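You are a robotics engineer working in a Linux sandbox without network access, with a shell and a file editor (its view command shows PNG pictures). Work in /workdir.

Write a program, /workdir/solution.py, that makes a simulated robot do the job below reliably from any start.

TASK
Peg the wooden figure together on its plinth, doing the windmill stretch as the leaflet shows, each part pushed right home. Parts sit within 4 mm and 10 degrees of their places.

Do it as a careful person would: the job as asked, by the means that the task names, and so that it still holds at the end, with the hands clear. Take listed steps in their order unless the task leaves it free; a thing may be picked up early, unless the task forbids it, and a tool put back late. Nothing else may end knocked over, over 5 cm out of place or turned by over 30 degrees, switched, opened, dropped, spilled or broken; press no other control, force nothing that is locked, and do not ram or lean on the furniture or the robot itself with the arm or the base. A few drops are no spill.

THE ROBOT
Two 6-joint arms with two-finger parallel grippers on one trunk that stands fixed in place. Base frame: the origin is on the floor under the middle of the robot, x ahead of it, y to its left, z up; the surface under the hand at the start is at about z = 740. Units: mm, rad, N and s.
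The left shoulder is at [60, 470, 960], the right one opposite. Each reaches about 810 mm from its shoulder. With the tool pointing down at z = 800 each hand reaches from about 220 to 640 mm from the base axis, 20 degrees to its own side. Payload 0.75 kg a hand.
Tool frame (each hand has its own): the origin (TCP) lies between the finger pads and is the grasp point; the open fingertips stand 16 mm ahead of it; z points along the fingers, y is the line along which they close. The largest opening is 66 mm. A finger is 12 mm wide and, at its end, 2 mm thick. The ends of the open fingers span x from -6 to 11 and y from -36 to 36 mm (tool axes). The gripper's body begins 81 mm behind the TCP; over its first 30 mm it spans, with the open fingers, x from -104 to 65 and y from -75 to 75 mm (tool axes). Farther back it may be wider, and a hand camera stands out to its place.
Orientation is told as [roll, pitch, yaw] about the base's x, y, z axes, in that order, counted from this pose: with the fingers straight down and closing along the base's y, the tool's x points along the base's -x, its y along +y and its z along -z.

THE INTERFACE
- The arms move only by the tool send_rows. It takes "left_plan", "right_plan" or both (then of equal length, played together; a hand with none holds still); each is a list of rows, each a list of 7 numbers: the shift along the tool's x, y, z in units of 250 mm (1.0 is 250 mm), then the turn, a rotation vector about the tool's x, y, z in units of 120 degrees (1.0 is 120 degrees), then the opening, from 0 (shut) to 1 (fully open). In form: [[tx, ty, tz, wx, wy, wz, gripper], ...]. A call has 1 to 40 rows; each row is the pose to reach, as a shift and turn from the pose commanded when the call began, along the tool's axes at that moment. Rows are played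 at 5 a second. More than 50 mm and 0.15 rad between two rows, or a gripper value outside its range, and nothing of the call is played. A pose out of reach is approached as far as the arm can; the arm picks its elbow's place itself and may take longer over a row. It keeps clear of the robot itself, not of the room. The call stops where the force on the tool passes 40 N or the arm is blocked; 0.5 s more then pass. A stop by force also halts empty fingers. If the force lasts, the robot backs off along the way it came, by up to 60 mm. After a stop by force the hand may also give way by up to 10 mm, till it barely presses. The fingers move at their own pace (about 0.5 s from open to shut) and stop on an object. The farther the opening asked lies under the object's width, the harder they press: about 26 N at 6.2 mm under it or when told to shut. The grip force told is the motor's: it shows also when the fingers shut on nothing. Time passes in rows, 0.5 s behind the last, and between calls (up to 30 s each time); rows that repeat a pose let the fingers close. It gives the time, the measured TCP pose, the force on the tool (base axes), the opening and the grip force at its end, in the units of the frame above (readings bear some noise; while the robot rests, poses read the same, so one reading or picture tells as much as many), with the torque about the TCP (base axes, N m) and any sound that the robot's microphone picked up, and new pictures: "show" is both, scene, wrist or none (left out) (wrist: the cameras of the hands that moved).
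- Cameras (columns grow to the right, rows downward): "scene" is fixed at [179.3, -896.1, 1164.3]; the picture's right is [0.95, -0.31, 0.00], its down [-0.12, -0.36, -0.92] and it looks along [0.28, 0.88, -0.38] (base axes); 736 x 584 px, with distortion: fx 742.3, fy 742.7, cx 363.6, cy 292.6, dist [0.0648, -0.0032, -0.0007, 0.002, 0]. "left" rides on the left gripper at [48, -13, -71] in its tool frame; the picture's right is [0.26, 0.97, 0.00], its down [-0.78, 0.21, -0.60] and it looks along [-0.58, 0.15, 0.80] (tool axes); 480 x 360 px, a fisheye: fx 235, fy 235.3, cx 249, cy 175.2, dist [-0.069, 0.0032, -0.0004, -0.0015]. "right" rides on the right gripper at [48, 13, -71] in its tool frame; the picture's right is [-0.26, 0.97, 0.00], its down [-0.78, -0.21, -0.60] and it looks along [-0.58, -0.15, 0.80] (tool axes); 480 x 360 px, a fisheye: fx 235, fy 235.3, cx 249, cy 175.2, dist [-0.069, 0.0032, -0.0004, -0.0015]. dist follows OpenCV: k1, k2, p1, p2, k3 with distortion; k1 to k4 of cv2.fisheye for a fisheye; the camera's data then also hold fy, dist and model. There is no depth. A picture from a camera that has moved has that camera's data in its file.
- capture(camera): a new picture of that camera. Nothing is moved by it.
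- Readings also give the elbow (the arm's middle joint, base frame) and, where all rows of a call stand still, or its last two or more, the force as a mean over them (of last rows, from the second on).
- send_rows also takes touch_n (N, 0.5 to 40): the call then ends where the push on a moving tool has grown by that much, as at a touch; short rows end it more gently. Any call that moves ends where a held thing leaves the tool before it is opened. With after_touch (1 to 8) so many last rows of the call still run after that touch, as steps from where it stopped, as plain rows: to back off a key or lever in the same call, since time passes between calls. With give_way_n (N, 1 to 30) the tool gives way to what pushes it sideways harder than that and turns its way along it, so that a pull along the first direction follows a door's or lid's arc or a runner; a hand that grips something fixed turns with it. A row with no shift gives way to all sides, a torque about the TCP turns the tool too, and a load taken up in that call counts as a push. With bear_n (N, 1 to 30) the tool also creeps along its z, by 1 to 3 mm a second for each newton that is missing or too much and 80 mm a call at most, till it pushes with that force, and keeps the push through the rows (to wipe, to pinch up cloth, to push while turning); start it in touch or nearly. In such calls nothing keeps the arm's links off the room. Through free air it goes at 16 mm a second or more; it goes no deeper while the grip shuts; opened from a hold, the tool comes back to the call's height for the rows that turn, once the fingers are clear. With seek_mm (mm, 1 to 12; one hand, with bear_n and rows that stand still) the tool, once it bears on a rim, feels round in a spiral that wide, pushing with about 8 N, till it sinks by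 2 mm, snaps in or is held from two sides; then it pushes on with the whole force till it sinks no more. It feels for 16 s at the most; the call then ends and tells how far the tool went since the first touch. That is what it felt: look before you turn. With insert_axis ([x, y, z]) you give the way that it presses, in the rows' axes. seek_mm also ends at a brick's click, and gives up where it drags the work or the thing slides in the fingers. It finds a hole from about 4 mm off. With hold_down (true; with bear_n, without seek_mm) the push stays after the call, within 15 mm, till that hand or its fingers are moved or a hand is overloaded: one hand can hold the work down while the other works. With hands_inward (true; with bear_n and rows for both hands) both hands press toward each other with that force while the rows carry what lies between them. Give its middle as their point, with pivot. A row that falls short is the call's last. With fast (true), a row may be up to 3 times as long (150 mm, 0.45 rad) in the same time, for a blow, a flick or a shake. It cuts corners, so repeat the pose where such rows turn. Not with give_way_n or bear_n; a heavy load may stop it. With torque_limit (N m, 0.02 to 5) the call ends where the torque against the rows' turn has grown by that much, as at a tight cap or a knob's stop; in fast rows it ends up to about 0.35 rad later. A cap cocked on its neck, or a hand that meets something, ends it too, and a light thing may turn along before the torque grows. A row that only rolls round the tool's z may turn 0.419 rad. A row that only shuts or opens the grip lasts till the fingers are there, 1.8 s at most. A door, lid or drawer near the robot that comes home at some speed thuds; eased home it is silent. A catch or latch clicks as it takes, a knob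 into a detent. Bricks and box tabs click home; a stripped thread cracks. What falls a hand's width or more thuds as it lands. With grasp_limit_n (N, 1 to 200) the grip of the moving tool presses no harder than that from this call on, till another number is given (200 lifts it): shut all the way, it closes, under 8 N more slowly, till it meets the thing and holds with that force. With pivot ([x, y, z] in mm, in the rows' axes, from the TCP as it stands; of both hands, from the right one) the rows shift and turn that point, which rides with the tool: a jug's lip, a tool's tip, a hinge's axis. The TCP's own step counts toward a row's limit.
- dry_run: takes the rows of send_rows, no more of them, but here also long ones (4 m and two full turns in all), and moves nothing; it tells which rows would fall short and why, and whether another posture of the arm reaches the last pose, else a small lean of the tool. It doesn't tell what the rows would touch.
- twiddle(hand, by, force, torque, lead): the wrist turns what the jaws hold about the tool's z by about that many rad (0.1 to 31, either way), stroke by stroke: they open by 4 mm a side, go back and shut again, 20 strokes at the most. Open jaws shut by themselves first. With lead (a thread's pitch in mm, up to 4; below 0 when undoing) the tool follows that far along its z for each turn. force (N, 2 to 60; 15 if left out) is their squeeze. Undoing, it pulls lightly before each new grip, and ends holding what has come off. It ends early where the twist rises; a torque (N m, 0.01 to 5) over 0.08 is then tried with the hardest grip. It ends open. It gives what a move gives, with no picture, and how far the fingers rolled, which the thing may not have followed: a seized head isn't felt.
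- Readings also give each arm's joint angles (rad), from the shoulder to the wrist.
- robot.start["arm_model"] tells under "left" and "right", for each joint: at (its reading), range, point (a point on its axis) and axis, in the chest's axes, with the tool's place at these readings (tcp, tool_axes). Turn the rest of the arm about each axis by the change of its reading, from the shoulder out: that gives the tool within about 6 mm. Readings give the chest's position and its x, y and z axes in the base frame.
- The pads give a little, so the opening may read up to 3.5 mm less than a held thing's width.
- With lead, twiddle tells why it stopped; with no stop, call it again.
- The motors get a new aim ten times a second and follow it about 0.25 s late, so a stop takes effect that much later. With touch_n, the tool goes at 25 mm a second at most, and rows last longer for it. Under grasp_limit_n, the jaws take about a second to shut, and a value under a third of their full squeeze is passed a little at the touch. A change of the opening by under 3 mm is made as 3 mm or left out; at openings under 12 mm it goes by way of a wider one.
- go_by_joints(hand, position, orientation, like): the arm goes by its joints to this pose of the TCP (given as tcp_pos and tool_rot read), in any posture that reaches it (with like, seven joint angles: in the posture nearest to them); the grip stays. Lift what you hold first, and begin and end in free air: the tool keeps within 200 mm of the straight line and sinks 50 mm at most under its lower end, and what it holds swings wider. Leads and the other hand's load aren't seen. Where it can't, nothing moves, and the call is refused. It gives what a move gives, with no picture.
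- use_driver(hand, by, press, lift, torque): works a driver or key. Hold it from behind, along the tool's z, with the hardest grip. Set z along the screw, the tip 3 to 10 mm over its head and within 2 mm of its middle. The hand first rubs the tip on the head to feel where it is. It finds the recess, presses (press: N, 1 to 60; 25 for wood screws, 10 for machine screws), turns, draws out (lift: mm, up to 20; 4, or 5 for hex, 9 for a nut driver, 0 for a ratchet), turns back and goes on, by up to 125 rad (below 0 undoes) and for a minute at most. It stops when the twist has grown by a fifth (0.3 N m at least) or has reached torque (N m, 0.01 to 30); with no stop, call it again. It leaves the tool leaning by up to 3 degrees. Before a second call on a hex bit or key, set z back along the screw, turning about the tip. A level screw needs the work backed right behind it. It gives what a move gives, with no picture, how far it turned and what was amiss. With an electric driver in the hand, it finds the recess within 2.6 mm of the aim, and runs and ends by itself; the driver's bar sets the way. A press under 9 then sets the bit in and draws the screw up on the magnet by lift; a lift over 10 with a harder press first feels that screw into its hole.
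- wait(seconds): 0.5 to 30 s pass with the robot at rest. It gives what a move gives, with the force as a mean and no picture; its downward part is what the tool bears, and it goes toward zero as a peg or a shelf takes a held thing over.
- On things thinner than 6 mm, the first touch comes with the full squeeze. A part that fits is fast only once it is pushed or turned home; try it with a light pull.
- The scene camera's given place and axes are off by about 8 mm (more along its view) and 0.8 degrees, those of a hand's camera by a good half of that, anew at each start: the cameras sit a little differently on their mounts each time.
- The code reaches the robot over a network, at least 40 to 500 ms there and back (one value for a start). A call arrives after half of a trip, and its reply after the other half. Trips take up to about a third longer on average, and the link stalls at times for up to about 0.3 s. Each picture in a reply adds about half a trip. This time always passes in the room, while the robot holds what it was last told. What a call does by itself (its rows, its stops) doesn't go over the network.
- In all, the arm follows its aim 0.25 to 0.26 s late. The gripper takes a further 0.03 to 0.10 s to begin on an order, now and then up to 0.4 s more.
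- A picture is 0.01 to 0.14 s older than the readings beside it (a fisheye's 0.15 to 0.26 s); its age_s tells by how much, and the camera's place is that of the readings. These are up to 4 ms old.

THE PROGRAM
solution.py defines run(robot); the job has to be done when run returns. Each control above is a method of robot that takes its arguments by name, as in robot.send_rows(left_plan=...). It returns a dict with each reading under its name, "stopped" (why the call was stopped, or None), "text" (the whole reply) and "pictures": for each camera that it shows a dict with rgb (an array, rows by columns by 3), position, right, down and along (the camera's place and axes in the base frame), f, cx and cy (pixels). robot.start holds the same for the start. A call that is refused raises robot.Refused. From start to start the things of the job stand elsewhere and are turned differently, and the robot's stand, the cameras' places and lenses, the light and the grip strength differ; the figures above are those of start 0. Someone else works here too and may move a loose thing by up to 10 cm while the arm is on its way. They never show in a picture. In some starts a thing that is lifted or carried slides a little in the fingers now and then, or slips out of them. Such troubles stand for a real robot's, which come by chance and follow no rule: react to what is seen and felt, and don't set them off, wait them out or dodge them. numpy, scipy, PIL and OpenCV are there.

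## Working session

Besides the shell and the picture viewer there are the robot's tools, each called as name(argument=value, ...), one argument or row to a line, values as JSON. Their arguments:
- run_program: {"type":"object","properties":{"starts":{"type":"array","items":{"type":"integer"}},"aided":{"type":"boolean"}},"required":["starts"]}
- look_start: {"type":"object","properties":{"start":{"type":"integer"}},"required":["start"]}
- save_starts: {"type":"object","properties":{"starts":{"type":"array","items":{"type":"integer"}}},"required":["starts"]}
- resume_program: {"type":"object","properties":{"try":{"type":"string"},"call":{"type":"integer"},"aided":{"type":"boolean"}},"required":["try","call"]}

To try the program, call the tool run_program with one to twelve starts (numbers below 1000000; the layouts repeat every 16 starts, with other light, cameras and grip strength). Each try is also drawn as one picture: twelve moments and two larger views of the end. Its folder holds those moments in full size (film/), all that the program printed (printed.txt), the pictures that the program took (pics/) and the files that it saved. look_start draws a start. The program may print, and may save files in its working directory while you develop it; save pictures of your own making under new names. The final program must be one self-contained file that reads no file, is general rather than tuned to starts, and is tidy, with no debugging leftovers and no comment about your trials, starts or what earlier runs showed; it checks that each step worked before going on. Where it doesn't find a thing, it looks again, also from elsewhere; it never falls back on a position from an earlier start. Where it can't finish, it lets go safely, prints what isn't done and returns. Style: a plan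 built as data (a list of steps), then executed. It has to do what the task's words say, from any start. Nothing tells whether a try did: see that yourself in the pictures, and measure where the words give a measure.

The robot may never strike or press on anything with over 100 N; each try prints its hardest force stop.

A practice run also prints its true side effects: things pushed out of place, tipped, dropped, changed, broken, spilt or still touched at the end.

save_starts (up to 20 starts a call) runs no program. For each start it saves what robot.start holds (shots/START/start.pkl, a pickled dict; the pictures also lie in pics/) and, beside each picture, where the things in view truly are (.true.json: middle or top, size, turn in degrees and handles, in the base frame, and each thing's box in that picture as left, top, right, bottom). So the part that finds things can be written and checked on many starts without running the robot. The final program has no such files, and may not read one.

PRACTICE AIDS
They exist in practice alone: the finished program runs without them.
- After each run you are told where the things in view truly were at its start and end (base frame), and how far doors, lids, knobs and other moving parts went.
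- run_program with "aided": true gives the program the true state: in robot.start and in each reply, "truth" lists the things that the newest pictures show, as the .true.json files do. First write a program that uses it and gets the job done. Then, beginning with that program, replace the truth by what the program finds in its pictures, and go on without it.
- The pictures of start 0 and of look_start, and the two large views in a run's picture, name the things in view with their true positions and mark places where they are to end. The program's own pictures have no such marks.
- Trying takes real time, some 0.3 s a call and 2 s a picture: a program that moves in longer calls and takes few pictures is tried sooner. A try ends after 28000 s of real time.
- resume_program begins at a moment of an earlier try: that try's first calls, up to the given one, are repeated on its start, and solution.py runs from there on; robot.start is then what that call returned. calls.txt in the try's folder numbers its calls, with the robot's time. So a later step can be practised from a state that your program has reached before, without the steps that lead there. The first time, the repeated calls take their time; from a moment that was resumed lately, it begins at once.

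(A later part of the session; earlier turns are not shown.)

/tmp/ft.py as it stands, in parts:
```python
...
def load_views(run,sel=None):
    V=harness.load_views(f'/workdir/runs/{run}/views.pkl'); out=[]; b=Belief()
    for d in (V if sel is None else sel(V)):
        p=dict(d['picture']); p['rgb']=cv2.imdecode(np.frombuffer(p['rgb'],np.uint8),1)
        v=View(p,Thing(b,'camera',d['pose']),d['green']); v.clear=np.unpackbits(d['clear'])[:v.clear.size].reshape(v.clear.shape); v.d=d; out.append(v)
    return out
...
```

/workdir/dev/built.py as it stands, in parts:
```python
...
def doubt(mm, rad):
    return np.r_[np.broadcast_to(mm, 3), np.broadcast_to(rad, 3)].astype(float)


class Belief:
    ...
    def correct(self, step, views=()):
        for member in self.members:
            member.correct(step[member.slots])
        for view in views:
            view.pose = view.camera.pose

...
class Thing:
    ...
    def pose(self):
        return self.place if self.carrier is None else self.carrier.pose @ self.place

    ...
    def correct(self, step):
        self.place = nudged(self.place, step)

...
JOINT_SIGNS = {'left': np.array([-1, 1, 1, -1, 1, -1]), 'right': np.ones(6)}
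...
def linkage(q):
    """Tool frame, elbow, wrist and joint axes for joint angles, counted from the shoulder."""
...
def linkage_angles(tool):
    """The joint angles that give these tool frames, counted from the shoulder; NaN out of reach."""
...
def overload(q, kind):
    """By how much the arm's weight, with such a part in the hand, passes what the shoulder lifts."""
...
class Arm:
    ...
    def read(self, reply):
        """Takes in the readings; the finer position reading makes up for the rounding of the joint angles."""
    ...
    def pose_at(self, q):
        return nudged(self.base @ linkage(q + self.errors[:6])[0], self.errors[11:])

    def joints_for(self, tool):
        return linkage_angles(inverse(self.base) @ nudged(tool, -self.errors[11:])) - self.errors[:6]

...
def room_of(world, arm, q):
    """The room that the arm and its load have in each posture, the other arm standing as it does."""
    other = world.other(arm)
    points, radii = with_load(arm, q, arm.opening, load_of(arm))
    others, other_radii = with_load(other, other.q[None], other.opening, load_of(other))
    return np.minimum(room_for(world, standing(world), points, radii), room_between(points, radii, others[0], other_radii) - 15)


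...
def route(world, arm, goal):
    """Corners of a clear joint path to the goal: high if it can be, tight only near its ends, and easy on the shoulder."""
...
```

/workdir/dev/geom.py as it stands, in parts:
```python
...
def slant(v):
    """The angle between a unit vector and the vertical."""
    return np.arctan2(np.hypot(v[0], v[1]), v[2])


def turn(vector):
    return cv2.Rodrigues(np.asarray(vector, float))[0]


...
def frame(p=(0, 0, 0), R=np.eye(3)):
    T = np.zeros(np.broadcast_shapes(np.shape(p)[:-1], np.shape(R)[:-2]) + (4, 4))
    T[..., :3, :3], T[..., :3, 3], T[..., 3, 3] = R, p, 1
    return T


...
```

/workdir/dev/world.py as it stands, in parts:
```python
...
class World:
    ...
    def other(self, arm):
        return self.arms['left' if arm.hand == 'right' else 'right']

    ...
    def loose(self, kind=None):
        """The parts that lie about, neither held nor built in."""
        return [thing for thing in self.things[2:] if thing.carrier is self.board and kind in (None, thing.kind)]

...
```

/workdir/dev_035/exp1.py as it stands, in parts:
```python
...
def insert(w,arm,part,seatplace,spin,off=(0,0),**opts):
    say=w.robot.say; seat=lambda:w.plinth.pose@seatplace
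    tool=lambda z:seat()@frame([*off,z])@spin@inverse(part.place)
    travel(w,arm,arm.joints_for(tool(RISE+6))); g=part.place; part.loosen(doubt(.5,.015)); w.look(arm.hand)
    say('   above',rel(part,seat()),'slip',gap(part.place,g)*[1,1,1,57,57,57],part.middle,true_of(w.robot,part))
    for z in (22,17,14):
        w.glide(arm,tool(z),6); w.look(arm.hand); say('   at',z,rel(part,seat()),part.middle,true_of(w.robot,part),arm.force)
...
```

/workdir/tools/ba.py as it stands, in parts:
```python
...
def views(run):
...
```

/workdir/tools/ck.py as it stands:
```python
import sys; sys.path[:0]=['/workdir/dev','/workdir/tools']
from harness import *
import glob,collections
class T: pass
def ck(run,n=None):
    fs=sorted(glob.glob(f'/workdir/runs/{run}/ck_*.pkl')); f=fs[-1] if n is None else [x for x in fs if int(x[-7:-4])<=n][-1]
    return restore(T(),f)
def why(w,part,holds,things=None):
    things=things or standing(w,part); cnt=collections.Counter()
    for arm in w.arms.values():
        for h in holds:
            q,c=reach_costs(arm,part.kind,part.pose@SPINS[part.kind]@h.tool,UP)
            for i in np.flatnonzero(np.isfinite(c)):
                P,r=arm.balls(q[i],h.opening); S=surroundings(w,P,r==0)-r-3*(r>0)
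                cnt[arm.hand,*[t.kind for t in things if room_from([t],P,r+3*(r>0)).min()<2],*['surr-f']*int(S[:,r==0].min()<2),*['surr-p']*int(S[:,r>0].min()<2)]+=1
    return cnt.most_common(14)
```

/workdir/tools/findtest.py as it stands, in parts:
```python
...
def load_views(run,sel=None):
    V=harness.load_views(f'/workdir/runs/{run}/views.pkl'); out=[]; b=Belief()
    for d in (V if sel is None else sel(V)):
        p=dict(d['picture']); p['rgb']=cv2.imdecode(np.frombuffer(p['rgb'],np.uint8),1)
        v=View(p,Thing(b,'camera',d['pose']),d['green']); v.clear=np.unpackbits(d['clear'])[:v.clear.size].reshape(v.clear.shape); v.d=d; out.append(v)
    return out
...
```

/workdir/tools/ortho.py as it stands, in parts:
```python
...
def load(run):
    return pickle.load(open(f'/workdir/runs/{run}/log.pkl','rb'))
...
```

run_program(
  starts=[75,77,68,72,65,67,91,78],
  aided=true,
)

```text
start 75: the program ran to its end; ended at 952 s after 653 calls; force stops 0; side effects: none; picture: runs/036_start75/film.png
truly, at the start (base frame, mm): toy shoe middle [390.0, 98.0, 766.0], turned 174.0 degrees; toy shoe middle [486.0, -424.0, 766.0], turned -61.0 degrees; figure shin middle [279.0, -247.0, 787.0], turned -169.0 degrees; figure shin middle [401.0, -285.0, 787.0], turned -38.0 degrees; figure thigh middle [649.0, 89.0, 759.0], turned -86.0 degrees; figure thigh middle [267.0, -318.0, 789.0], turned -88.0 degrees; hip block middle [550.0, -320.0, 771.0], turned -90.0 degrees; pegged arm middle [550.0, 90.0, 821.0], turned -90.0 degrees; figure trunk middle [498.0, 0.0, 807.0], turned -90.0 degrees; wristband arm middle [560.0, -430.0, 813.0], turned -90.0 degrees; figure head middle [357.0, -343.0, 780.0], turned 95.0 degrees; weighted plinth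 middle [410.0, -175.0, 763.0], turned -90.0 degrees; figure kit board middle [435.0, -175.0, 778.0], turned -90.0 degrees; kneading disc middle [320.0, -575.0, 751.0], turned -90.0 degrees; kneading disc middle [438.0, -575.0, 751.0], turned -90.0 degrees; figure leaflet middle [742.0, -225.0, 873.0], turned -92.0 degrees
truly, at the end (base frame, mm): toy shoe middle [451.0, -208.0, 784.0], turned -90.0 degrees; toy shoe middle [451.0, -142.0, 784.0], turned -90.0 degrees; figure shin middle [465.0, -208.0, 829.0], turned 156.0 degrees; figure shin middle [465.0, -142.0, 829.0], turned -73.0 degrees; figure thigh middle [465.0, -208.0, 897.0], turned 46.0 degrees; figure thigh middle [465.0, -141.0, 897.0], turned 163.0 degrees; hip block middle [465.0, -175.0, 949.0], turned 90.0 degrees; pegged arm middle [365.0, -175.0, 839.0], turned -154.0 degrees; figure trunk middle [404.0, -175.0, 960.0], turned -90.0 degrees; wristband arm middle [365.0, -175.0, 1071.0], turned 23.0 degrees; figure head middle [307.0, -175.0, 962.0], turned 94.0 degrees; kneading disc middle [320.0, -575.0, 751.0], turned -90.0 degrees; kneading disc middle [438.0, -575.0, 751.0], turned -90.0 degrees; massage knob middle [291.0, -670.0, 753.0], turned 90.0 degrees; massage knob middle [291.0, -730.0, 753.0], turned 90.0 degrees; idler gear middle [545.0, -560.0, 750.0], turned -90.0 degrees
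the figure is built

start 77: the program ran to its end; ended at 991 s after 644 calls; force stops 0; side effects: none; picture: runs/036_start77/film.png
truly, at the start (base frame, mm): toy shoe middle [574.0, -113.0, 766.0], turned 18.0 degrees; toy shoe middle [415.0, -476.0, 766.0], turned 18.0 degrees; figure shin middle [617.0, 108.0, 779.0], turned 37.0 degrees; figure shin middle [412.0, -401.0, 787.0], turned -138.0 degrees; figure thigh middle [350.0, 141.0, 781.0], turned 78.0 degrees; figure thigh middle [482.0, -455.0, 789.0], turned -160.0 degrees; hip block middle [581.0, -334.0, 771.0], turned 75.0 degrees; pegged arm middle [550.0, 90.0, 821.0], turned -90.0 degrees; figure trunk middle [498.0, 0.0, 807.0], turned -90.0 degrees; wristband arm middle [560.0, -430.0, 813.0], turned -90.0 degrees; figure head middle [268.0, -367.0, 780.0], turned 67.0 degrees; weighted plinth middle [410.0, -175.0, 763.0], turned -90.0 degrees; figure kit board middle [435.0, -175.0, 778.0], turned -90.0 degrees
truly, at the end (base frame, mm): toy shoe middle [452.0, -208.0, 784.0], turned -90.0 degrees; toy shoe middle [452.0, -142.0, 784.0], turned -90.0 degrees; figure shin middle [466.0, -208.0, 829.0], turned -36.0 degrees; figure shin middle [466.0, -142.0, 829.0], turned -76.0 degrees; figure thigh middle [465.0, -208.0, 897.0], turned 116.0 degrees; figure thigh middle [465.0, -141.0, 897.0], turned 45.0 degrees; hip block middle [465.0, -174.0, 950.0], turned 90.0 degrees; pegged arm middle [365.0, -175.0, 839.0], turned -86.0 degrees; figure trunk middle [404.0, -175.0, 960.0], turned -90.0 degrees; wristband arm middle [366.0, -175.0, 1071.0], turned -142.0 degrees; figure head middle [307.0, -176.0, 962.0], turned 95.0 degrees; kneading disc middle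 [320.0, -575.0, 751.0], turned -90.0 degrees; kneading disc middle [438.0, -575.0, 751.0], turned -90.0 degrees; massage knob middle [291.0, -670.0, 753.0], turned 90.0 degrees; massage knob middle [291.0, -730.0, 753.0], turned 90.0 degrees; idler gear middle [545.0, -560.0, 750.0], turned -90.0 degrees
the figure is built

start 68: the program ran to its end; ended at 915 s after 685 calls; force stops 0; side effects: none; picture: runs/036_start68/film.png
truly, at the start (base frame, mm): toy shoe middle [320.0, -99.0, 766.0], turned 147.0 degrees; toy shoe middle [525.0, -332.0, 766.0], turned -137.0 degrees; figure shin middle [412.0, 51.0, 787.0], turned -161.0 degrees; figure shin middle [405.0, -315.0, 787.0], turned -155.0 degrees; figure thigh middle [536.0, 146.0, 789.0], turned -96.0 degrees; figure thigh middle [550.0, -417.0, 789.0], turned -88.0 degrees; hip block middle [623.0, -172.0, 771.0], turned -87.0 degrees; pegged arm middle [600.0, 140.0, 821.0], turned -90.0 degrees; figure trunk middle [548.0, 50.0, 807.0], turned -90.0 degrees; wristband arm middle [610.0, -380.0, 813.0], turned -90.0 degrees; figure head middle [540.0, -251.0, 780.0], turned 169.0 degrees; weighted plinth middle [460.0, -125.0, 763.0], turned -90.0 degrees; figure kit board middle [485.0, -125.0, 778.0], turned -90.0 degrees; kneading disc middle [370.0, -525.0, 751.0], turned -90.0 degrees; kneading disc middle [488.0, -525.0, 751.0], turned -90.0 degrees
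truly, at the end (base frame, mm): toy shoe middle [501.0, -92.0, 784.0], turned -90.0 degrees; toy shoe middle [501.0, -158.0, 784.0], turned -90.0 degrees; figure shin middle [515.0, -158.0, 829.0], turned 148.0 degrees; figure shin middle [516.0, -92.0, 829.0], turned -79.0 degrees; figure thigh middle [515.0, -157.0, 897.0], turned -137.0 degrees; figure thigh middle [515.0, -91.0, 897.0], turned -33.0 degrees; hip block middle [515.0, -124.0, 949.0], turned -90.0 degrees; pegged arm middle [415.0, -125.0, 839.0], turned -63.0 degrees; figure trunk middle [454.0, -125.0, 960.0], turned -90.0 degrees; wristband arm middle [415.0, -125.0, 1071.0], turned -29.0 degrees; figure head middle [358.0, -125.0, 962.0], turned -90.0 degrees; kneading disc middle [370.0, -525.0, 751.0], turned -90.0 degrees; massage knob middle [341.0, -620.0, 753.0], turned 90.0 degrees; massage knob middle [341.0, -680.0, 753.0], turned 90.0 degrees; kneading disc middle [488.0, -525.0, 751.0], turned -90.0 degrees; massage knob middle [341.0, -740.0, 753.0], turned 90.0 degrees
the figure is built

start 72: the program ran to its end; ended at 1072 s after 643 calls; force stops 0; side effects: none; picture: runs/036_start72/film.png
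truly, at the start (base frame, mm): toy shoe middle [442.0, -335.0, 766.0], turned 42.0 degrees; toy shoe middle [328.0, -414.0, 766.0], turned 110.0 degrees; figure shin middle [353.0, 108.0, 787.0], turned -47.0 degrees; figure shin middle [361.0, -343.0, 787.0], turned -69.0 degrees; figure thigh middle [462.0, 113.0, 789.0], turned -156.0 degrees; figure thigh middle [425.0, -412.0, 789.0], turned 147.0 degrees; hip block middle [615.0, -322.0, 771.0], turned -84.0 degrees; pegged arm middle [600.0, 90.0, 821.0], turned -90.0 degrees; figure trunk middle [548.0, 0.0, 807.0], turned -90.0 degrees; wristband arm middle [610.0, -430.0, 813.0], turned -90.0 degrees; figure head middle [524.0, -298.0, 780.0], turned -74.0 degrees; weighted plinth middle [460.0, -175.0, 763.0], turned -90.0 degrees; figure kit board middle [485.0, -175.0, 778.0], turned -90.0 degrees; kneading disc middle [370.0, -575.0, 751.0], turned -90.0 degrees; kneading disc middle [488.0, -575.0, 751.0], turned -90.0 degrees
truly, at the end (base frame, mm): toy shoe middle [501.0, -142.0, 784.0], turned -89.0 degrees; toy shoe middle [501.0, -208.0, 784.0], turned -89.0 degrees; figure shin middle [515.0, -207.0, 829.0], turned -26.0 degrees; figure shin middle [515.0, -142.0, 829.0], turned 118.0 degrees; figure thigh middle [516.0, -207.0, 897.0], turned -92.0 degrees; figure thigh middle [515.0, -141.0, 897.0], turned -36.0 degrees; hip block middle [516.0, -174.0, 949.0], turned 90.0 degrees; pegged arm middle [415.0, -175.0, 839.0], turned -166.0 degrees; figure trunk middle [454.0, -175.0, 959.0], turned -90.0 degrees; wristband arm middle [416.0, -175.0, 1071.0], turned 12.0 degrees; figure head middle [357.0, -175.0, 961.0], turned -50.0 degrees; kneading disc middle [370.0, -575.0, 751.0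], turned -90.0 degrees; massage knob middle [341.0, -670.0, 753.0], turned 90.0 degrees; kneading disc middle [488.0, -575.0, 751.0], turned -90.0 degrees; massage knob middle [341.0, -730.0, 753.0], turned 90.0 degrees; idler gear middle [595.0, -560.0, 750.0], turned -90.0 degrees
the figure is built

start 65: the program ran to its end; ended at 1013 s after 772 calls; force stops 0; side effects: none; picture: runs/036_start65/film.png
truly, at the start (base frame, mm): toy shoe middle [440.0, 51.0, 766.0], turned -77.0 degrees; toy shoe middle [373.0, -437.0, 764.0], turned 177.0 degrees; figure shin middle [458.0, 124.0, 787.0], turned 134.0 degrees; figure shin middle [588.0, -378.0, 787.0], turned 146.0 degrees; figure thigh middle [369.0, 9.0, 789.0], turned -180.0 degrees; figure thigh middle [692.0, -135.0, 789.0], turned 75.0 degrees; hip block middle [617.0, -291.0, 771.0], turned -36.0 degrees; pegged arm middle [650.0, 140.0, 821.0], turned -90.0 degrees; figure trunk middle [598.0, 50.0, 807.0], turned -90.0 degrees; wristband arm middle [660.0, -380.0, 813.0], turned -90.0 degrees; figure head middle [380.0, -282.0, 780.0], turned -76.0 degrees; weighted plinth middle [510.0, -125.0, 763.0], turned -90.0 degrees; figure kit board middle [535.0, -125.0, 778.0], turned -90.0 degrees; kneading disc middle [420.0, -525.0, 751.0], turned -90.0 degrees; kneading disc middle [538.0, -525.0, 751.0], turned -90.0 degrees; idler gear middle [645.0, -510.0, 750.0], turned -90.0 degrees
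truly, at the end (base frame, mm): toy shoe middle [552.0, -159.0, 784.0], turned -90.0 degrees; toy shoe middle [552.0, -92.0, 784.0], turned -91.0 degrees; figure shin middle [566.0, -158.0, 829.0], turned 155.0 degrees; figure shin middle [566.0, -92.0, 829.0], turned -154.0 degrees; figure thigh middle [566.0, -92.0, 897.0], turned -168.0 degrees; figure thigh middle [566.0, -158.0, 897.0], turned 25.0 degrees; hip block middle [566.0, -125.0, 949.0], turned 90.0 degrees; pegged arm middle [466.0, -125.0, 839.0], turned -113.0 degrees; figure trunk middle [504.0, -125.0, 960.0], turned -90.0 degrees; wristband arm middle [466.0, -125.0, 1071.0], turned -51.0 degrees; figure head middle [408.0, -125.0, 962.0], turned 118.0 degrees; kneading disc middle [420.0, -525.0, 751.0], turned -90.0 degrees; massage knob middle [391.0, -620.0, 753.0], turned 90.0 degrees; massage knob middle [391.0, -680.0, 753.0], turned 90.0 degrees; kneading disc middle [538.0, -525.0, 751.0], turned -90.0 degrees; massage knob middle [391.0, -740.0, 753.0], turned 90.0 degrees
the figure is built

start 67: the program ran to its end; ended at 614 s after 283 calls; force stops 0; side effects: fig shoe r on the floor; picture: runs/036_start67/film.png
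truly, at the start (base frame, mm): toy shoe middle [428.0, 56.0, 766.0], turned -14.0 degrees; toy shoe middle [351.0, -138.0, 762.0], turned -1.0 degrees; figure shin middle [391.0, 148.0, 787.0], turned -72.0 degrees; figure shin middle [604.0, -304.0, 787.0], turned -64.0 degrees; figure thigh middle [481.0, 140.0, 789.0], turned -171.0 degrees; figure thigh middle [686.0, -273.0, 789.0], turned 35.0 degrees; hip block middle [668.0, -153.0, 771.0], turned 90.0 degrees; pegged arm middle [650.0, 140.0, 821.0], turned -90.0 degrees; figure trunk middle [598.0, 50.0, 807.0], turned -90.0 degrees; wristband arm middle [660.0, -380.0, 813.0], turned -90.0 degrees; figure head middle [458.0, -281.0, 780.0], turned -66.0 degrees; massage knob middle [391.0, -740.0, 753.0], turned 90.0 degrees; massage knob middle [391.0, -680.0, 753.0], turned 90.0 degrees; massage knob middle [391.0, -800.0, 753.0], turned 90.0 degrees; massage knob middle [391.0, -620.0, 753.0], turned 90.0 degrees; machine housing middle [511.0, -710.0, 765.0], turned -90.0 degrees
truly, at the end (base frame, mm): toy shoe middle [551.0, -91.0, 784.0], turned -93.0 degrees; toy shoe middle [242.0, -152.0, 17.0], turned 155.0 degrees; figure shin middle [391.0, 148.0, 787.0], turned -72.0 degrees; figure shin middle [604.0, -304.0, 787.0], turned -64.0 degrees; figure thigh middle [481.0, 140.0, 789.0], turned -171.0 degrees; figure thigh middle [686.0, -273.0, 789.0], turned 35.0 degrees; hip block middle [527.0, -325.0, 771.0], turned 50.0 degrees; pegged arm middle [650.0, 140.0, 821.0], turned -90.0 degrees; figure trunk middle [598.0, 50.0, 807.0], turned -90.0 degrees; wristband arm middle [660.0, -380.0, 813.0], turned -90.0 degrees; figure head middle [458.0, -281.0, 780.0], turned -66.0 degrees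; kneading disc middle [420.0, -525.0, 751.0], turned -90.0 degrees; massage knob middle [391.0, -620.0, 753.0], turned 90.0 degrees; massage knob middle [391.0, -680.0, 753.0], turned 90.0 degrees; kneading disc middle [538.0, -525.0, 751.0], turned -90.0 degrees; massage knob middle [391.0, -740.0, 753.0], turned 90.0 degrees
not done: right shoe, left shin, right shin, left thigh, right thigh, hip block, pegged arm, trunk, wristband arm, head

start 91: the program ran to its end; ended at 1050 s after 632 calls; force stops 0; side effects: none; picture: runs/036_start91/film.png
truly, at the start (base frame, mm): toy shoe middle [390.0, 98.0, 766.0], turned 174.0 degrees; toy shoe middle [486.0, -424.0, 766.0], turned -61.0 degrees; figure shin middle [279.0, -247.0, 787.0], turned -169.0 degrees; figure shin middle [401.0, -285.0, 787.0], turned -38.0 degrees; figure thigh middle [649.0, 89.0, 759.0], turned -86.0 degrees; figure thigh middle [267.0, -318.0, 789.0], turned -88.0 degrees; hip block middle [550.0, -320.0, 771.0], turned -90.0 degrees; pegged arm middle [550.0, 90.0, 821.0], turned -90.0 degrees; figure trunk middle [498.0, 0.0, 807.0], turned -90.0 degrees; wristband arm middle [560.0, -430.0, 813.0], turned -90.0 degrees; figure head middle [357.0, -343.0, 780.0], turned 95.0 degrees; weighted plinth middle [410.0, -175.0, 763.0], turned -90.0 degrees; figure kit board middle [435.0, -175.0, 778.0], turned -90.0 degrees; kneading disc middle [438.0, -575.0, 751.0], turned -90.0 degrees; kneading disc middle [320.0, -575.0, 751.0], turned -90.0 degrees; idler gear middle [545.0, -560.0, 750.0], turned -90.0 degrees
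truly, at the end (base frame, mm): toy shoe middle [451.0, -208.0, 784.0], turned -90.0 degrees; toy shoe middle [451.0, -143.0, 784.0], turned -89.0 degrees; figure shin middle [465.0, -208.0, 829.0], turned 153.0 degrees; figure shin middle [466.0, -142.0, 829.0], turned -76.0 degrees; figure thigh middle [465.0, -208.0, 897.0], turned 72.0 degrees; figure thigh middle [465.0, -142.0, 897.0], turned 163.0 degrees; hip block middle [465.0, -175.0, 949.0], turned 90.0 degrees; pegged arm middle [365.0, -175.0, 839.0], turned -139.0 degrees; figure trunk middle [404.0, -175.0, 960.0], turned -90.0 degrees; wristband arm middle [497.0, -571.0, 752.0], turned -8.0 degrees; figure head middle [357.0, -343.0, 780.0], turned 95.0 degrees; kneading disc middle [438.0, -575.0, 751.0], turned -90.0 degrees; idler gear middle [555.0, -568.0, 750.0], turned -83.0 degrees; drive gear middle [550.0, -650.0, 761.0], turned -90.0 degrees; kneading disc middle [320.0, -575.0, 751.0], turned -90.0 degrees; machine housing middle [411.0, -760.0, 765.0], turned -90.0 degrees
not done: wristband arm, head

start 78: the program ran to its end; ended at 890 s after 639 calls; force stops 0; side effects: none; picture: runs/036_start78/film.png
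truly, at the start (base frame, mm): toy shoe middle [596.0, -109.0, 766.0], turned 155.0 degrees; toy shoe middle [277.0, -402.0, 766.0], turned 13.0 degrees; figure shin middle [367.0, 165.0, 787.0], turned 112.0 degrees; figure shin middle [462.0, -313.0, 787.0], turned -81.0 degrees; figure thigh middle [478.0, 150.0, 789.0], turned -25.0 degrees; figure thigh middle [374.0, -492.0, 759.0], turned -7.0 degrees; hip block middle [545.0, -255.0, 771.0], turned -2.0 degrees; pegged arm middle [550.0, 140.0, 821.0], turned -90.0 degrees; figure trunk middle [439.0, 34.0, 789.0], turned 84.0 degrees; wristband arm middle [560.0, -380.0, 813.0], turned -90.0 degrees; figure head middle [312.0, 3.0, 780.0], turned -52.0 degrees; weighted plinth middle [410.0, -125.0, 763.0], turned -90.0 degrees; figure kit board middle [435.0, -125.0, 778.0], turned -90.0 degrees
truly, at the end (base frame, mm): toy shoe middle [452.0, -158.0, 784.0], turned -90.0 degrees; toy shoe middle [451.0, -92.0, 784.0], turned -89.0 degrees; figure shin middle [466.0, -157.0, 829.0], turned -172.0 degrees; figure shin middle [465.0, -91.0, 829.0], turned 114.0 degrees; figure thigh middle [466.0, -91.0, 897.0], turned 7.0 degrees; figure thigh middle [466.0, -157.0, 897.0], turned 133.0 degrees; hip block middle [466.0, -124.0, 949.0], turned 90.0 degrees; pegged arm middle [365.0, -125.0, 839.0], turned -52.0 degrees; figure trunk middle [404.0, -125.0, 959.0], turned -90.0 degrees; wristband arm middle [366.0, -125.0, 1071.0], turned 14.0 degrees; figure head middle [308.0, -125.0, 961.0], turned -90.0 degrees; kneading disc middle [319.0, -526.0, 751.0], turned -91.0 degrees; massage knob middle [291.0, -620.0, 753.0], turned 90.0 degrees; kneading disc middle [433.0, -524.0, 751.0], turned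 -85.0 degrees; massage knob middle [291.0, -680.0, 753.0], turned 90.0 degrees
the figure is built
```

```bash
cd /workdir; cat tools/tiny.py | head -30; python3 tools/tiny.py 036 | cut -c1-900; grep PEAK runs/036*/notes.txt
```

```text
"""tiny.py RUNPREFIX: one line per leg, troubles."""
import sys,re,glob
for d in sorted(glob.glob(f'/workdir/runs/{sys.argv[1]}*')):
    L=open(d+'/notes.txt').read().split('\n'); out=[]
    for i,l in enumerate(L):
        m=re.match(r'\[(\d+)\] == take (.*?) (left|right) tilt (\S+) (flip)? ?at \((.*?)\).*-> (.*)',l)
        if m: out.append('%s:%s-%s%s%s%s%s'%(m[1],m[2][:4],m[3][0].upper(),m[4],'f' if m[5] else '','p' if m[6].endswith('.2') else '','' if m[7]=='seat' else '>'))
        elif 'TROUBLE' in l: out.append('\n   '+l+'\n  ')
        elif 'STOP' in l or 'INJECT' in l or 'SHOVE' in l or 'RESEAT' in l or 'judge' in l: out.append('\n   '+l[:130]+'\n  ')
        elif 'REFIT' in l and not out[-1].startswith('refit'): out.append('refit'+l.split()[0])
        elif re.match(r'\w*(Error|Refused)',l): out.append('\n   '+l[:200])
    print(d.split('/')[-1],*out)
036_start65 20:shoe-R30 76:shoe-R30p> 106:shoe-R45 refit[108] 
   [108] TROUBLE the shoe is not where it should be
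   114:shoe-R15f 158:shin-R45 204:shin-R45 252:thig-R45 312:thig-R45p> 350:thig-R30 392:hip -R30 432:pegg-L60 491:trun-L55> 
   [508]    STOP stopped in row 6 (left hand): the arm was blocked; the commanded pose is now the measured one
   
   [508] TROUBLE the left arm stopped: stopped in row 6 (left hand): the arm was blocked; the commanded pose is now the measured one
   534:trun-L55> 571:trun-R55 614:wris-R60 658:head-R30 refit[772]
036_start67 50:hip -R30p> 84:shoe-R45 refit[120] 125:shoe-R10p> 
   [142]    STOP stopped in row 4 (right hand): the held thing left the tool; the commanded pose is now the measured one
   
   [142] TROUBLE the right arm stopped: stopped in row 4 (right hand): the held thing left the tool; the commanded pose is now the measured one
   
   [167] TROUBLE no shoe is to be seen
   
   [190] TROUBLE no shoe is to be seen
   
   [213] TROUBLE no shoe is to be seen
   
   [236] TROUBLE no shoe is to be seen
   
   [259] TROUBLE no shoe is to be seen
   
   [282] TROUBLE no shoe is to be seen
  
036_start68 25:shoe-R15f 78:shoe-R15f 120:shin-R45 170:shin-R30 216:thig-R45 266:thig-L15> 301:thig-R30 344:hip -R45p> 378:hip -R30 420:pegg-L45 481:trun-L55> 516:trun-R45 564:wris-R60 609:head-R30 refit[685] 
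   [685]    judge left shoe [-0.6 -0.4  0.  -4.2 -9.  -4.4]
   refit[685]
036_start72 19:shoe-R0 63:shoe-R0f 117:shin-R45 174:shin-R45 230:thig-R45 277:thig-R45 322:hip -R10 373:pegg-L60 430:trun-R55 
   [446]    STOP stopped in row 4 (right hand): the arm was blocked; the commanded pose is now the measured one
   
   [446] TROUBLE the right arm stopped: stopped in row 4 (right hand): the arm was blocked; the commanded pose is now the measured one
   
   [452]    STOP stopped in row 5 (right hand): the arm was blocked; the commanded pose is now the measured one
   
   [452] TROUBLE the right arm stopped: stopped in row 5 (right hand): the arm was blocked; the commanded pose is now the measured one
   refit[457] 485:trun-R45 530:wris-R60 572:head-R30 refit[620] 
   [643]    judge right shoe [  0.7   1.5  -0.5  -3.6 -10.9  -2.4]
   refit[643]
036_start75 22:shoe-R45 64:shoe-L0> 96:shoe-R0 140:shin-R45 181:shin-R45 223:thig-R30 263:pegg-L30> 294:thig-L117> 325:thig-R90f 368:hip -R10 421:pegg-R60 466:trun-R45 refit[482] 
   [483]    STOP stopped in row 5 (right hand): the arm was blocked; the commanded pose is now the measured one
   
   [483] TROUBLE the right arm stopped: stopped in row 5 (right hand): the arm was blocked; the commanded pose is now the measured one
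   508:trun-R35 550:wris-R60 593:head-R30 refit[653] 
   [653]    judge right shoe [ -0.    1.   -1.6   2.6 -10.1  -0.3]
   refit[653]
036_start77 23:shoe-R10p> 55:shoe-R15 112:shoe-R30p> 144:shoe-R0 187:shin-R45 235:shin-L60> 267:shin-R45 310:thig-R45 350:thig-R45 392:hip -R0 433:pegg-L45 473:trun-R45 517:wris-R45 560:head-R30 refit[644]
036_start78 22:shoe-R15f 77:shoe-R30p> refit[92] 118:shoe-R45 164:shin-R45 208:shin-R45 255:thig-L45 296:thig-R90 346:hip -R10 392:pegg-L45 430:trun-L15> refit[439] 471:trun-R45 517:wris-R60 567:head-L30 refit[639]
036_start91 22:shoe-R45 refit[60] 86:shoe-L0> 117:shoe-R0 159:shin-R45 210:shin-R45 247:thig-R30 284:pegg-L30> 315:thig-L113> 349:thig-R75f 390:hip -R10 428:pegg-R60 469:trun-R45 
   [484]    STOP stopped in row 5 (right hand): the arm was blocked; the commanded pose is now the measured one
   
   [484] TROUBLE the right arm stopped: stopped in row 5 (right hand): the arm was blocked; the commanded pose is now the measured one
   
   [486]    STOP stopped in row 5 (right hand): the arm was blocked; the commanded pose is now the measured one
   
   [486] TROUBLE the right arm stopped: stopped in row 5 (right hand): the arm was blocked; the commanded pose is now the measured one
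   512:trun-R35 
   [527]    STOP stopped in row 6 (right hand): the held thing left the tool; the commanded pose is now the measured one
   
   [527] TROUBLE the right arm stopped: stopped in row 6 (right hand): the held thing left the tool; the commanded pose is now the measured one
   refit[537] 
   [537]    judge right shoe [  0.7   0.7   1.5  -4.7 -16.6  -3.8]
   refit[537] 
   [537]    judge trunk None
   537:trun-R25 578:wris-R45 
   [593]    STOP stopped in row 9 (right hand): the held thing left the tool; the commanded pose is now the measured one
   
   [593] TROUBLE the right arm stopped: stopped in row 9 (right hand): the held thing left the tool; the commanded pose is now the measured one
   refit[603] 
   [603]    judge right shoe [ 0.5  0.  -3.  -1.3 -0.9 -1. ]
   refit[603] 
   [603]    judge wristband arm None
   603:wris-R75> 
   [619] TROUBLE there is no place for the wristband arm
   
   [620] TROUBLE there is no place for the wristband arm
   
   [621] TROUBLE there is no place for the wristband arm
   
   [622] TROUBLE no wristband arm is to be seen
   
   [623] TROUBLE there is no place for the wristband arm
   
   [624] TROUBLE there is no place for the wristband arm
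   
   [625] TROUBLE no wristband arm is to be seen
   
   [626] TROUBLE there is no place for the wristband arm
   
   [627] TROUBLE there is no place for the wristband arm
   
   [628] TROUBLE there is no place for the wristband arm
   
   [629] TROUBLE there is no place for the wristband arm
  
runs/036_start65/notes.txt:[772] PEAK MB 299 CPU 157
runs/036_start67/notes.txt:[283] PEAK MB 293 CPU 116
runs/036_start68/notes.txt:[685] PEAK MB 310 CPU 137
runs/036_start72/notes.txt:[643] PEAK MB 302 CPU 147
runs/036_start75/notes.txt:[653] PEAK MB 303 CPU 142
runs/036_start77/notes.txt:[644] PEAK MB 303 CPU 152
runs/036_start78/notes.txt:[639] PEAK MB 322 CPU 128
runs/036_start91/notes.txt:[632] PEAK MB 307 CPU 190
```

```bash
cd /workdir; p(){ awk -v a=$2 -v b=$3 '{n=substr($1,2)+0} n>=a&&n<=b' runs/036_start$1/notes.txt | cut -c1-210; echo; }; p 72 437 457; p 75 473 486; p 65 498 510
```

```text
[437]    look 86/143 trunk mid[553.3   4.6 807.4] tilt0.1 true [548   0 807] yaw0 tilt0 foot749 
[440]    look 93/141 trunk mid[553.5   4.3 807.4] grip[-0.6 -0.1 -0.7  0.1  0.2  0.1] true [548   0 807] yaw0 tilt0 foot749 
[440]    holds 64.4 grip [27.3, 27.2]
[441]    inch [-0.1 -0.1 -3.   0.   0.1 -0.1] dq [ 0.1  0.1 -1.2  2.9  1.7 -1. ] ov1.2
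[442]    inch [-1.1  0.8 -0.8 -0.6 -0.1 -0.8] dq [  5.8   1.4 -23.4  13.8  31.  -23. ] ov1.2
[443]    inch [-1.2  1.  -1.8 -0.9 -0.  -1.3] dq [  2.    1.  -17.2  13.4  19.1 -17. ] ov1.2
[444]    inch [ 0.2  2.  -1.7 -1.9 -0.6 -3.1] dq [  7.    3.1 -71.5  30.7  75.7 -60. ] ov1.3
[445]    look 97/134 trunk mid[554.2   5.3 837.7] grip[-0.8 -0.3 -3.3  0.1  2.8  0. ] true [549   1 838] yaw-3 tilt3 foot775 
[445]  - bring
[446]    STOP stopped in row 4 (right hand): the arm was blocked; the commanded pose is now the measured one
[446] TROUBLE the right arm stopped: stopped in row 4 (right hand): the arm was blocked; the commanded pose is now the measured one
[448]    inch [ 1.1  2.1  0.7  0.  -0.   0.2] dq [ -0.    1.3 -15.7   7.1   4.1 -16. ] ov1.1
[449]    inch [ 0.1  0.5 -1.3 -0.2 -0.2 -0.8] dq [ 2.9  0.8 -6.7  0.1 20.9  5. ] ov1.0
[450]    inch [-1.1  0.8 -0.8 -0.7  0.3 -1.5] dq [  2.7   1.3 -26.6  22.8  30.6 -29. ] ov1.1
[451]    inch [ 0.7  1.9 -1.6 -2.1 -0.  -2.4] dq [  3.8   4.7 -71.3  19.2  67.3 -65. ] ov1.1
[451] PUT AWAY
[451]  - bring
[452]    STOP stopped in row 5 (right hand): the arm was blocked; the commanded pose is now the measured one
[452] TROUBLE the right arm stopped: stopped in row 5 (right hand): the arm was blocked; the commanded pose is now the measured one
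[453] PUT AWAY
[453]  - bring
[457]    look 21/136 21/40 trunk mid[476.9 -12.5 807.5] rel[-13.3   0.7  16.4   1.6  -0.2  -0.8] grip[-0.2  2.  -2.1  0.5  3.2  0.8] true [474 -18 814] yaw37 tilt22 foot726 
[457]    REFIT 0.68
[457]    look 97/139 34/44 trunk mid[479.2 -13.3 813.8] rel[-5.2  4.8 16.9 -7.9 -5.4 -1.9] grip[-5.2  5.9  4.5 -1.9 -6.2  5.6] true [474 -18 814] yaw37 tilt22 foot726 

[473]    inch [ 0.2 -0.3  0.7 -0.2 -0.1  0.1] dq [ 1.6  1.3 -9.1  0.1 15.1 -7. ] ov0.0
[474]    look 107/163 trunk mid[502.9   1.6 807. ] tilt0.1 true [498   0 807] yaw0 tilt0 foot749 
[477]    look 108/160 trunk mid[502.9   1.6 807.4] grip[ 1.   0.2 -0.2  0.1  0.2  0.3] true [498   0 808] yaw0 tilt0 foot749 
[477]    holds 65.0 grip [26.8, 27.2]
[478]    inch [-0.5 -0.2 -3.2 -0.1  0.  -0.1] dq [ 0.8  0.3 -0.2  0.8  2.9  0. ] ov0.7
[479]    inch [-0.9 -0.1 -2.4 -0.9  0.4 -0.5] dq [  2.1   0.9 -22.7  21.1  29.8 -30. ] ov0.7
[480]    inch [-1.7  1.2 -0.2 -1.1 -0.  -1.4] dq [  6.6  -0.4 -21.1   2.1  32.   -1. ] ov0.7
[481]    inch [ 0.9  2.1 -0.7 -2.3 -0.1 -2.9] dq [  3.    2.1 -72.7  30.2  81.1 -56. ] ov0.8
[482]    look 55/152 trunk mid[503.7   3.  838.8] grip[ 1.5  0.2 -2.  -0.1  1.8  0. ] true [500   1 839] yaw-3 tilt6 foot770 
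[482]    REFIT 0.43
[482]  - bring
[483]    STOP stopped in row 5 (right hand): the arm was blocked; the commanded pose is now the measured one
[483] TROUBLE the right arm stopped: stopped in row 5 (right hand): the arm was blocked; the commanded pose is now the measured one
[484] PUT AWAY
[484]  - bring

[498]    inch [ 0.3  0.1 -0.1  0.7 -0.2  0.3] dq [-4.2  1.9 -5.5  3.9 17.2  7. ] ov0.0
[499]    look 85/128 trunk mid[600.6  46.  806.1] tilt0.1 true [600  49 807] yaw0 tilt0 foot749 
[502]    look 81/122 trunk mid[600.4  46.1 806. ] grip[ 0.4 -0.4 -0.7  0.7  0.4 -0.3] true [599  49 808] yaw0 tilt0 foot749 
[502]    holds 64.8 grip [32.9, 32.9]
[503]    inch [-1.   0.3 -1.3  0.5  0.2  0.5] dq [ -3.3  -0.1  -7.9 -14.1  17.1  15. ] ov1.0
[504]    inch [-1.  -0.2 -2.7  0.6 -0.   0.9] dq [-2.8  0.8 -9.2 -4.  13.2  4. ] ov1.0
[505]    inch [ 0.9 -1.6  0.3  0.8 -0.4  1.4] dq [ -2.1  -0.8 -24.1 -14.8  21.7  24. ] ov1.0
[506]    inch [-2.9 -2.2 -4.5  2.6 -0.7  3.8] dq [-18.1  -0.8 -49.1 -35.1  89.1  49. ] ov1.0
[507]    look 84/124 trunk mid[597.5  45.2 833.8] grip[ 0.3 -0.4 -0.8  0.7  0.5 -0.3] true [596  48 835] yaw4 tilt3 foot774 
[507]  - bring
[508]    STOP stopped in row 6 (left hand): the arm was blocked; the commanded pose is now the measured one
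[508] TROUBLE the left arm stopped: stopped in row 6 (left hand): the arm was blocked; the commanded pose is now the measured one
[509] PUT AWAY
[509]  - bring
```

```bash
cd /workdir; cat > tools/rowsq.py <<'E'
"""rowsq.py RUN CALL [n]: joint aims of a call (assuming commanded = measured at its start)."""
import sys; sys.path[:0]=['/workdir/dev']
from harness import *
np.set_printoptions(precision=3)
L=pickle.load(open(f'/workdir/runs/{sys.argv[1]}/log.pkl','rb')); n=int(sys.argv[2]); N=int(sys.argv[3]) if len(sys.argv)>3 else 8
name,k,r=L[n]; hand=[h for h in ('left','right') if h+'_plan' in k][0]
prev=[x[2] for x in L[:n] if hand+'_joint angles' in x[2]][-1]
Q=lambda r:np.delete(r[hand+'_joint angles'],2)*JOINT_SIGNS[hand]
q0=Q(prev); T0=linkage(q0)[0]; print('from',q0,'ov',overload(q0,'trunk').round(2),np.array(prev[hand+'_tcp_pos']),prev[hand+'_wrist_force'])
for row in k[hand+'_plan'][:N]:
    T=T0@frame(np.array(row[:3])*250,turn(np.array(row[3:6])*np.radians(120))); q=linkage_angles(T); print('    ',q-q0,'ov',overload(q,'trunk').round(2),(T[:3,3]-T0[:3,3]).round())
print('end ',Q(r)-q0,np.array(r[hand+'_tcp_pos'])-prev[hand+'_tcp_pos'],r[hand+'_wrist_force'],r['stopped'] and r['stopped'][:20],len(k[hand+'_plan']))
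E
python3 tools/rowsq.py 036_start72 446 6; python3 tools/rowsq.py 036_start72 452 6; python3 tools/rowsq.py 036_start75 483 6;python3 tools/rowsq.py 036_start65 508 7; python3 tools/rowsq.py 036_start91 484 6
```

```text
from [ 1.019  1.105  0.789 -1.11   1.031  1.499] ov 1.27 [532.4   5.4 842.6] [-2.4, -4.6, -2.6]
     [-0.007 -0.078  0.052  0.011  0.007 -0.024] ov 1.13 [ 1. -6. 31.]
     [-0.01  -0.138  0.088  0.021  0.014 -0.048] ov 1.0 [ -0. -11.  55.]
     [-0.012 -0.198  0.124  0.032  0.021 -0.073] ov 0.84 [ -2. -16.  78.]
     [-0.015 -0.257  0.16   0.043  0.028 -0.097] ov 0.66 [ -4. -23. 102.]
     [-0.018 -0.317  0.196  0.053  0.036 -0.121] ov 0.45 [ -7. -30. 124.]
     [-0.021 -0.377  0.232  0.064  0.043 -0.145] ov 0.21 [-10. -38. 147.]
end  [-0.003 -0.012  0.092  0.019  0.014 -0.052] [ -9.6 -20.7 -27.3] [-3.3, -4.9, -2.5] stopped in row 4 (ri 30
from [ 1.025  1.1    0.759 -1.042  1.168  1.342] ov 1.14 [523.1 -13.6 846.2] [-3.0, -5.3, -2.3]
     [ 0.019 -0.054 -0.004  0.009  0.039 -0.023] ov 1.08 [-8.  6. 34.]
     [ 0.038 -0.09  -0.009  0.018  0.077 -0.046] ov 1.01 [-18.  10.  57.]
     [ 0.056 -0.126 -0.014  0.027  0.116 -0.069] ov 0.92 [-28.  13.  80.]
     [ 0.075 -0.162 -0.018  0.037  0.155 -0.092] ov 0.81 [-39.  15. 102.]
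     [ 0.094 -0.197 -0.023  0.046  0.193 -0.115] ov 0.69 [-51.  17. 123.]
     [ 0.113 -0.233 -0.027  0.055  0.232 -0.138] ov 0.54 [-63.  17. 145.]
end  [ 0.061 -0.002 -0.005  0.026  0.12  -0.071] [-35.4   5.2   1.2] [-1.0, -3.9, -2.1] stopped in row 5 (ri 26
from [ 1.052  0.974  0.939 -0.888  1.047  1.524] ov 0.8 [484.4   3.8 842.1] [-1.7, -4.4, -4.4]
     [ 0.017 -0.053 -0.013  0.011  0.045 -0.025] ov 0.73 [-7.  6. 36.]
     [ 0.034 -0.088 -0.026  0.023  0.091 -0.05 ] ov 0.65 [-15.   8.  60.]
     [ 0.051 -0.124 -0.038  0.034  0.136 -0.075] ov 0.55 [-24.  10.  84.]
     [ 0.068 -0.159 -0.051  0.046  0.181 -0.1  ] ov 0.43 [-34.  11. 108.]
     [ 0.085 -0.194 -0.064  0.057  0.227 -0.124] ov 0.29 [-45.  12. 131.]
     [ 0.102 -0.229 -0.077  0.069  0.272 -0.149] ov 0.14 [-56.  11. 153.]
end  [ 0.062 -0.002 -0.031  0.038  0.147 -0.074] [-34.2   3.    8.1] [1.2, 2.4, -2.4] stopped in row 5 (ri 22
from [-0.876  1.031  0.941  1.065  0.895 -1.604] ov 1.04 [580.6  58.1 827.7] [-3.3, 4.4, -3.5]
     [-0.007 -0.053 -0.016 -0.025  0.034  0.046] ov 1.03 [ 0. -5. 37.]
     [-0.014 -0.088 -0.032 -0.05   0.067  0.091] ov 0.99 [-2. -7. 62.]
     [-0.021 -0.122 -0.049 -0.075  0.101  0.137] ov 0.93 [-6. -9. 87.]
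     [-0.029 -0.157 -0.065 -0.1    0.135  0.183] ov 0.86 [-10. -10. 111.]
     [-0.036 -0.192 -0.081 -0.125  0.168  0.228] ov 0.76 [-15. -11. 135.]
     [-0.043 -0.226 -0.098 -0.15   0.202  0.274] ov 0.64 [-21. -11. 159.]
     [-0.05  -0.261 -0.114 -0.175  0.236  0.32 ] ov 0.5 [-28. -10. 182.]
end  [-0.026 -0.003 -0.068 -0.095  0.121  0.161] [-14.1  -3.5  14.3] [0.1, -2.1, -3.1] stopped in row 6 (le 24
from [ 1.051  0.976  0.946 -0.878  1.04   1.52 ] ov 0.79 [482.9   3.  837.5] [-2.6, -3.3, -3.9]
     [ 0.015 -0.05  -0.01   0.01   0.04  -0.022] ov 0.73 [-6.  5. 33.]
     [ 0.03  -0.082 -0.021  0.021  0.08  -0.043] ov 0.66 [-13.   8.  55.]
     [ 0.045 -0.114 -0.032  0.031  0.121 -0.065] ov 0.58 [-21.  10.  76.]
     [ 0.06  -0.146 -0.042  0.041  0.161 -0.087] ov 0.48 [-29.  11.  97.]
     [ 0.075 -0.178 -0.053  0.052  0.201 -0.109] ov 0.36 [-38.  12. 118.]
     [ 0.09  -0.21  -0.063  0.062  0.241 -0.13 ] ov 0.23 [-48.  11. 139.]
end  [ 0.05  -0.004 -0.038  0.04   0.135 -0.078] [-28.    2.7   9.9] [-0.2, -0.8, -3.1] stopped in row 5 (ri 25
```

```bash
cd /workdir; cat > tools/tucktest.py <<'E'
import sys; sys.path.insert(0,'/workdir/tools')
from ck import *
import re
np.set_printoptions(precision=2)
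cases=[]
for d in sorted(glob.glob('/workdir/runs/03[236]_*')):
    if not os.path.exists(d+'/log.pkl'): continue
    L=None; N=open(d+'/notes.txt').read().split('\n'); cur=None
    for l in N:
        m=re.match(r'\[(\d+)\] == take (.*?) (left|right) tilt (\S+) (flip)? ?at',l)
        if m: cur=m
        if cur and ' - bring' in l:
            n=int(l[1:l.index(']')]); L=L or pickle.load(open(d+'/log.pkl','rb')); hand=cur[3]
            r=[x[2] for x in L[:n+1] if hand+'_joint angles' in x[2]][-1]; q=np.delete(r[hand+'_joint angles'],2)*JOINT_SIGNS[hand]
            if overload(q,cur[2])>0.1: cases.append((d.split('/')[-1],int(cur[1]),cur[2],hand,q,n))
            cur=None
for run,n,kind,hand,q,nb in cases:
    j=ck(run,n); w=j.world; arm=w.arms[hand]; o=w.other(arm); o.q=o.parked; o.correct(0)
    V=[v for v in load_views(f'/workdir/runs/{run}/views.pkl') if v['call']<=nb][-1]
    arm.q=q; arm.correct(0); P=min([P for k,P in V['things'] if k==kind],key=lambda P:np.linalg.norm(P[:3,3]-arm.pose[:3,3]))
    if not w.loose(kind): continue
    part=min(w.loose(kind),key=lambda p:np.linalg.norm(p.middle-arm.pose[:3,3])); part.put(arm,P,doubt(1,.01)); arm.held=part; arm.opening=64.7 if kind=='trunk' else 30
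    goal=arm.joints_for(frame([380,arm.side*200,1080],arm.pose[:3,:3])); out=[]; t=time.time()
    for seed in range(4):
        w.rng=np.random.default_rng(seed)
        try: R=np.array([q,*route(w,arm,goal)])
        except Trouble: out.append('none'); continue
        out.append('%.2f/%d/%.0f'%(max([overload(np.linspace(a,b,5),kind).max() for a,b in zip(R[:-1],R[1:]) if a[1]-b[1]>.01],default=0),len(R)-1,np.degrees(max(slant((arm.pose_at(x)@part.place)[:3,2]) for x in R))))
    print(run,n,kind,hand,'ov %.2f'%overload(q,kind),'room %.0f'%room_of(w,arm,q[None])[0],out,'%.1fs'%((time.time()-t)/4),flush=True)
E
python3 tools/tucktest.py
```

```text
032_start34 497 trunk right ov 0.77 room 21 ['0.77/2/3', '0.77/2/3', '0.77/2/3', '0.77/2/3'] 0.6s
033_start54 109 shoe right ov 0.12 room 18 ['0.00/3/13', '0.00/3/11', '0.00/3/12', '0.00/3/10'] 0.1s
033_start54 198 shin right ov 0.20 room 27 ['0.00/3/36', '0.00/3/30', '0.00/3/15', '0.00/3/48'] 0.1s
033_start54 528 trunk left ov 0.45 room 22 ['0.00/3/28', '0.00/3/17', '0.00/2/47', '0.00/3/42'] 0.4s
033_start54 574 trunk right ov 0.94 room 27 ['0.94/4/79', '0.94/4/77', '0.94/3/91', '0.94/4/88'] 1.4s
033_start57 457 trunk left ov 0.36 room 27 ['0.00/2/28', '0.00/3/28', '0.00/2/34', '0.00/2/28'] 0.4s
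033_start57 499 trunk right ov 0.38 room 22 ['0.38/2/32', '0.38/2/32', '0.38/2/32', '0.38/2/32'] 0.4s
033_start58 509 trunk right ov 1.23 room 22 ['1.23/2/31', '1.23/2/31', '1.23/2/31', '1.23/2/31'] 0.5s
033_start60 655 trunk left ov 0.42 room 12 ['0.00/3/28', '0.00/3/33', '0.00/3/28', '0.00/3/30'] 0.4s
033_start60 695 trunk right ov 0.35 room 26 ['0.35/2/32', '0.35/2/32', '0.35/2/32', '0.35/2/32'] 0.4s
033_start62 454 trunk left ov 0.40 room 25 ['0.00/3/28', '0.00/3/40', '0.00/3/40', '0.00/2/45'] 0.4s
033_start62 488 trunk right ov 0.25 room 16 ['0.25/2/33', '0.25/2/33', '0.01/3/52', '0.25/2/33'] 0.4s
033_start63 471 trunk left ov 0.30 room 20 ['0.00/3/35', '0.00/3/21', '0.00/3/32', '0.00/3/25'] 0.4s
036_start65 204 shin right ov 0.24 room 27 ['0.00/3/32', '0.00/3/26', '0.00/3/42', '0.00/3/49'] 0.2s
036_start65 312 thigh right ov 0.13 room 26 ['0.00/3/28', '0.00/3/16', '0.00/3/36', '0.00/3/10'] 0.2s
036_start65 491 trunk left ov 1.04 room 21 ['1.04/2/3', '0.00/3/26', '0.00/2/65', '0.00/2/57'] 0.5s
036_start65 534 trunk left ov 0.25 room 19 ['0.00/3/61', '0.25/2/34', '0.25/2/34', '0.00/3/61'] 0.4s
036_start65 571 trunk right ov 0.42 room 23 ['0.42/2/30', '0.42/2/30', '0.42/2/30', '0.42/2/30'] 0.5s
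036_start67 50 hip block right ov 0.24 room 27 ['0.24/3/1', '0.24/3/1', '0.24/3/1', '0.24/3/1'] 0.2s
036_start68 481 trunk left ov 0.30 room 20 ['0.00/3/35', '0.00/3/34', '0.00/3/32', '0.00/3/25'] 0.4s
036_start72 277 thigh right ov 0.18 room 24 ['0.18/2/5', '0.00/3/22', '0.00/3/25', '0.18/2/5'] 0.2s
036_start72 430 trunk right ov 1.27 room 19 ['1.27/2/3', '1.27/2/3', '1.27/2/3', '1.27/2/3'] 0.4s
036_start72 485 trunk right ov 0.66 room 19 ['0.66/2/32', '0.00/2/69', '0.00/2/82', '0.00/2/77'] 0.5s
036_start75 466 trunk right ov 0.80 room 20 ['0.80/2/3', '0.80/2/3', '0.04/3/82', '0.80/2/3'] 0.4s
036_start77 473 trunk right ov 0.74 room 19 ['0.74/2/2', '0.74/2/2', '0.00/3/84', '0.74/2/2'] 0.4s
036_start78 208 shin right ov 0.14 room 26 ['0.00/3/27', '0.00/3/17', '0.00/3/17', '0.00/3/21'] 0.2s
036_start78 430 trunk left ov 0.40 room 26 ['0.00/2/49', '0.00/3/35', '0.02/3/28', '0.00/2/45'] 0.4s
036_start78 471 trunk right ov 0.23 room 17 ['0.23/2/33', '0.00/3/50', '0.00/3/52', '0.23/2/33'] 0.4s
036_start91 469 trunk right ov 0.79 room 21 ['0.79/2/3', '0.79/2/3', '0.79/2/3', '0.79/2/3'] 0.4s
```

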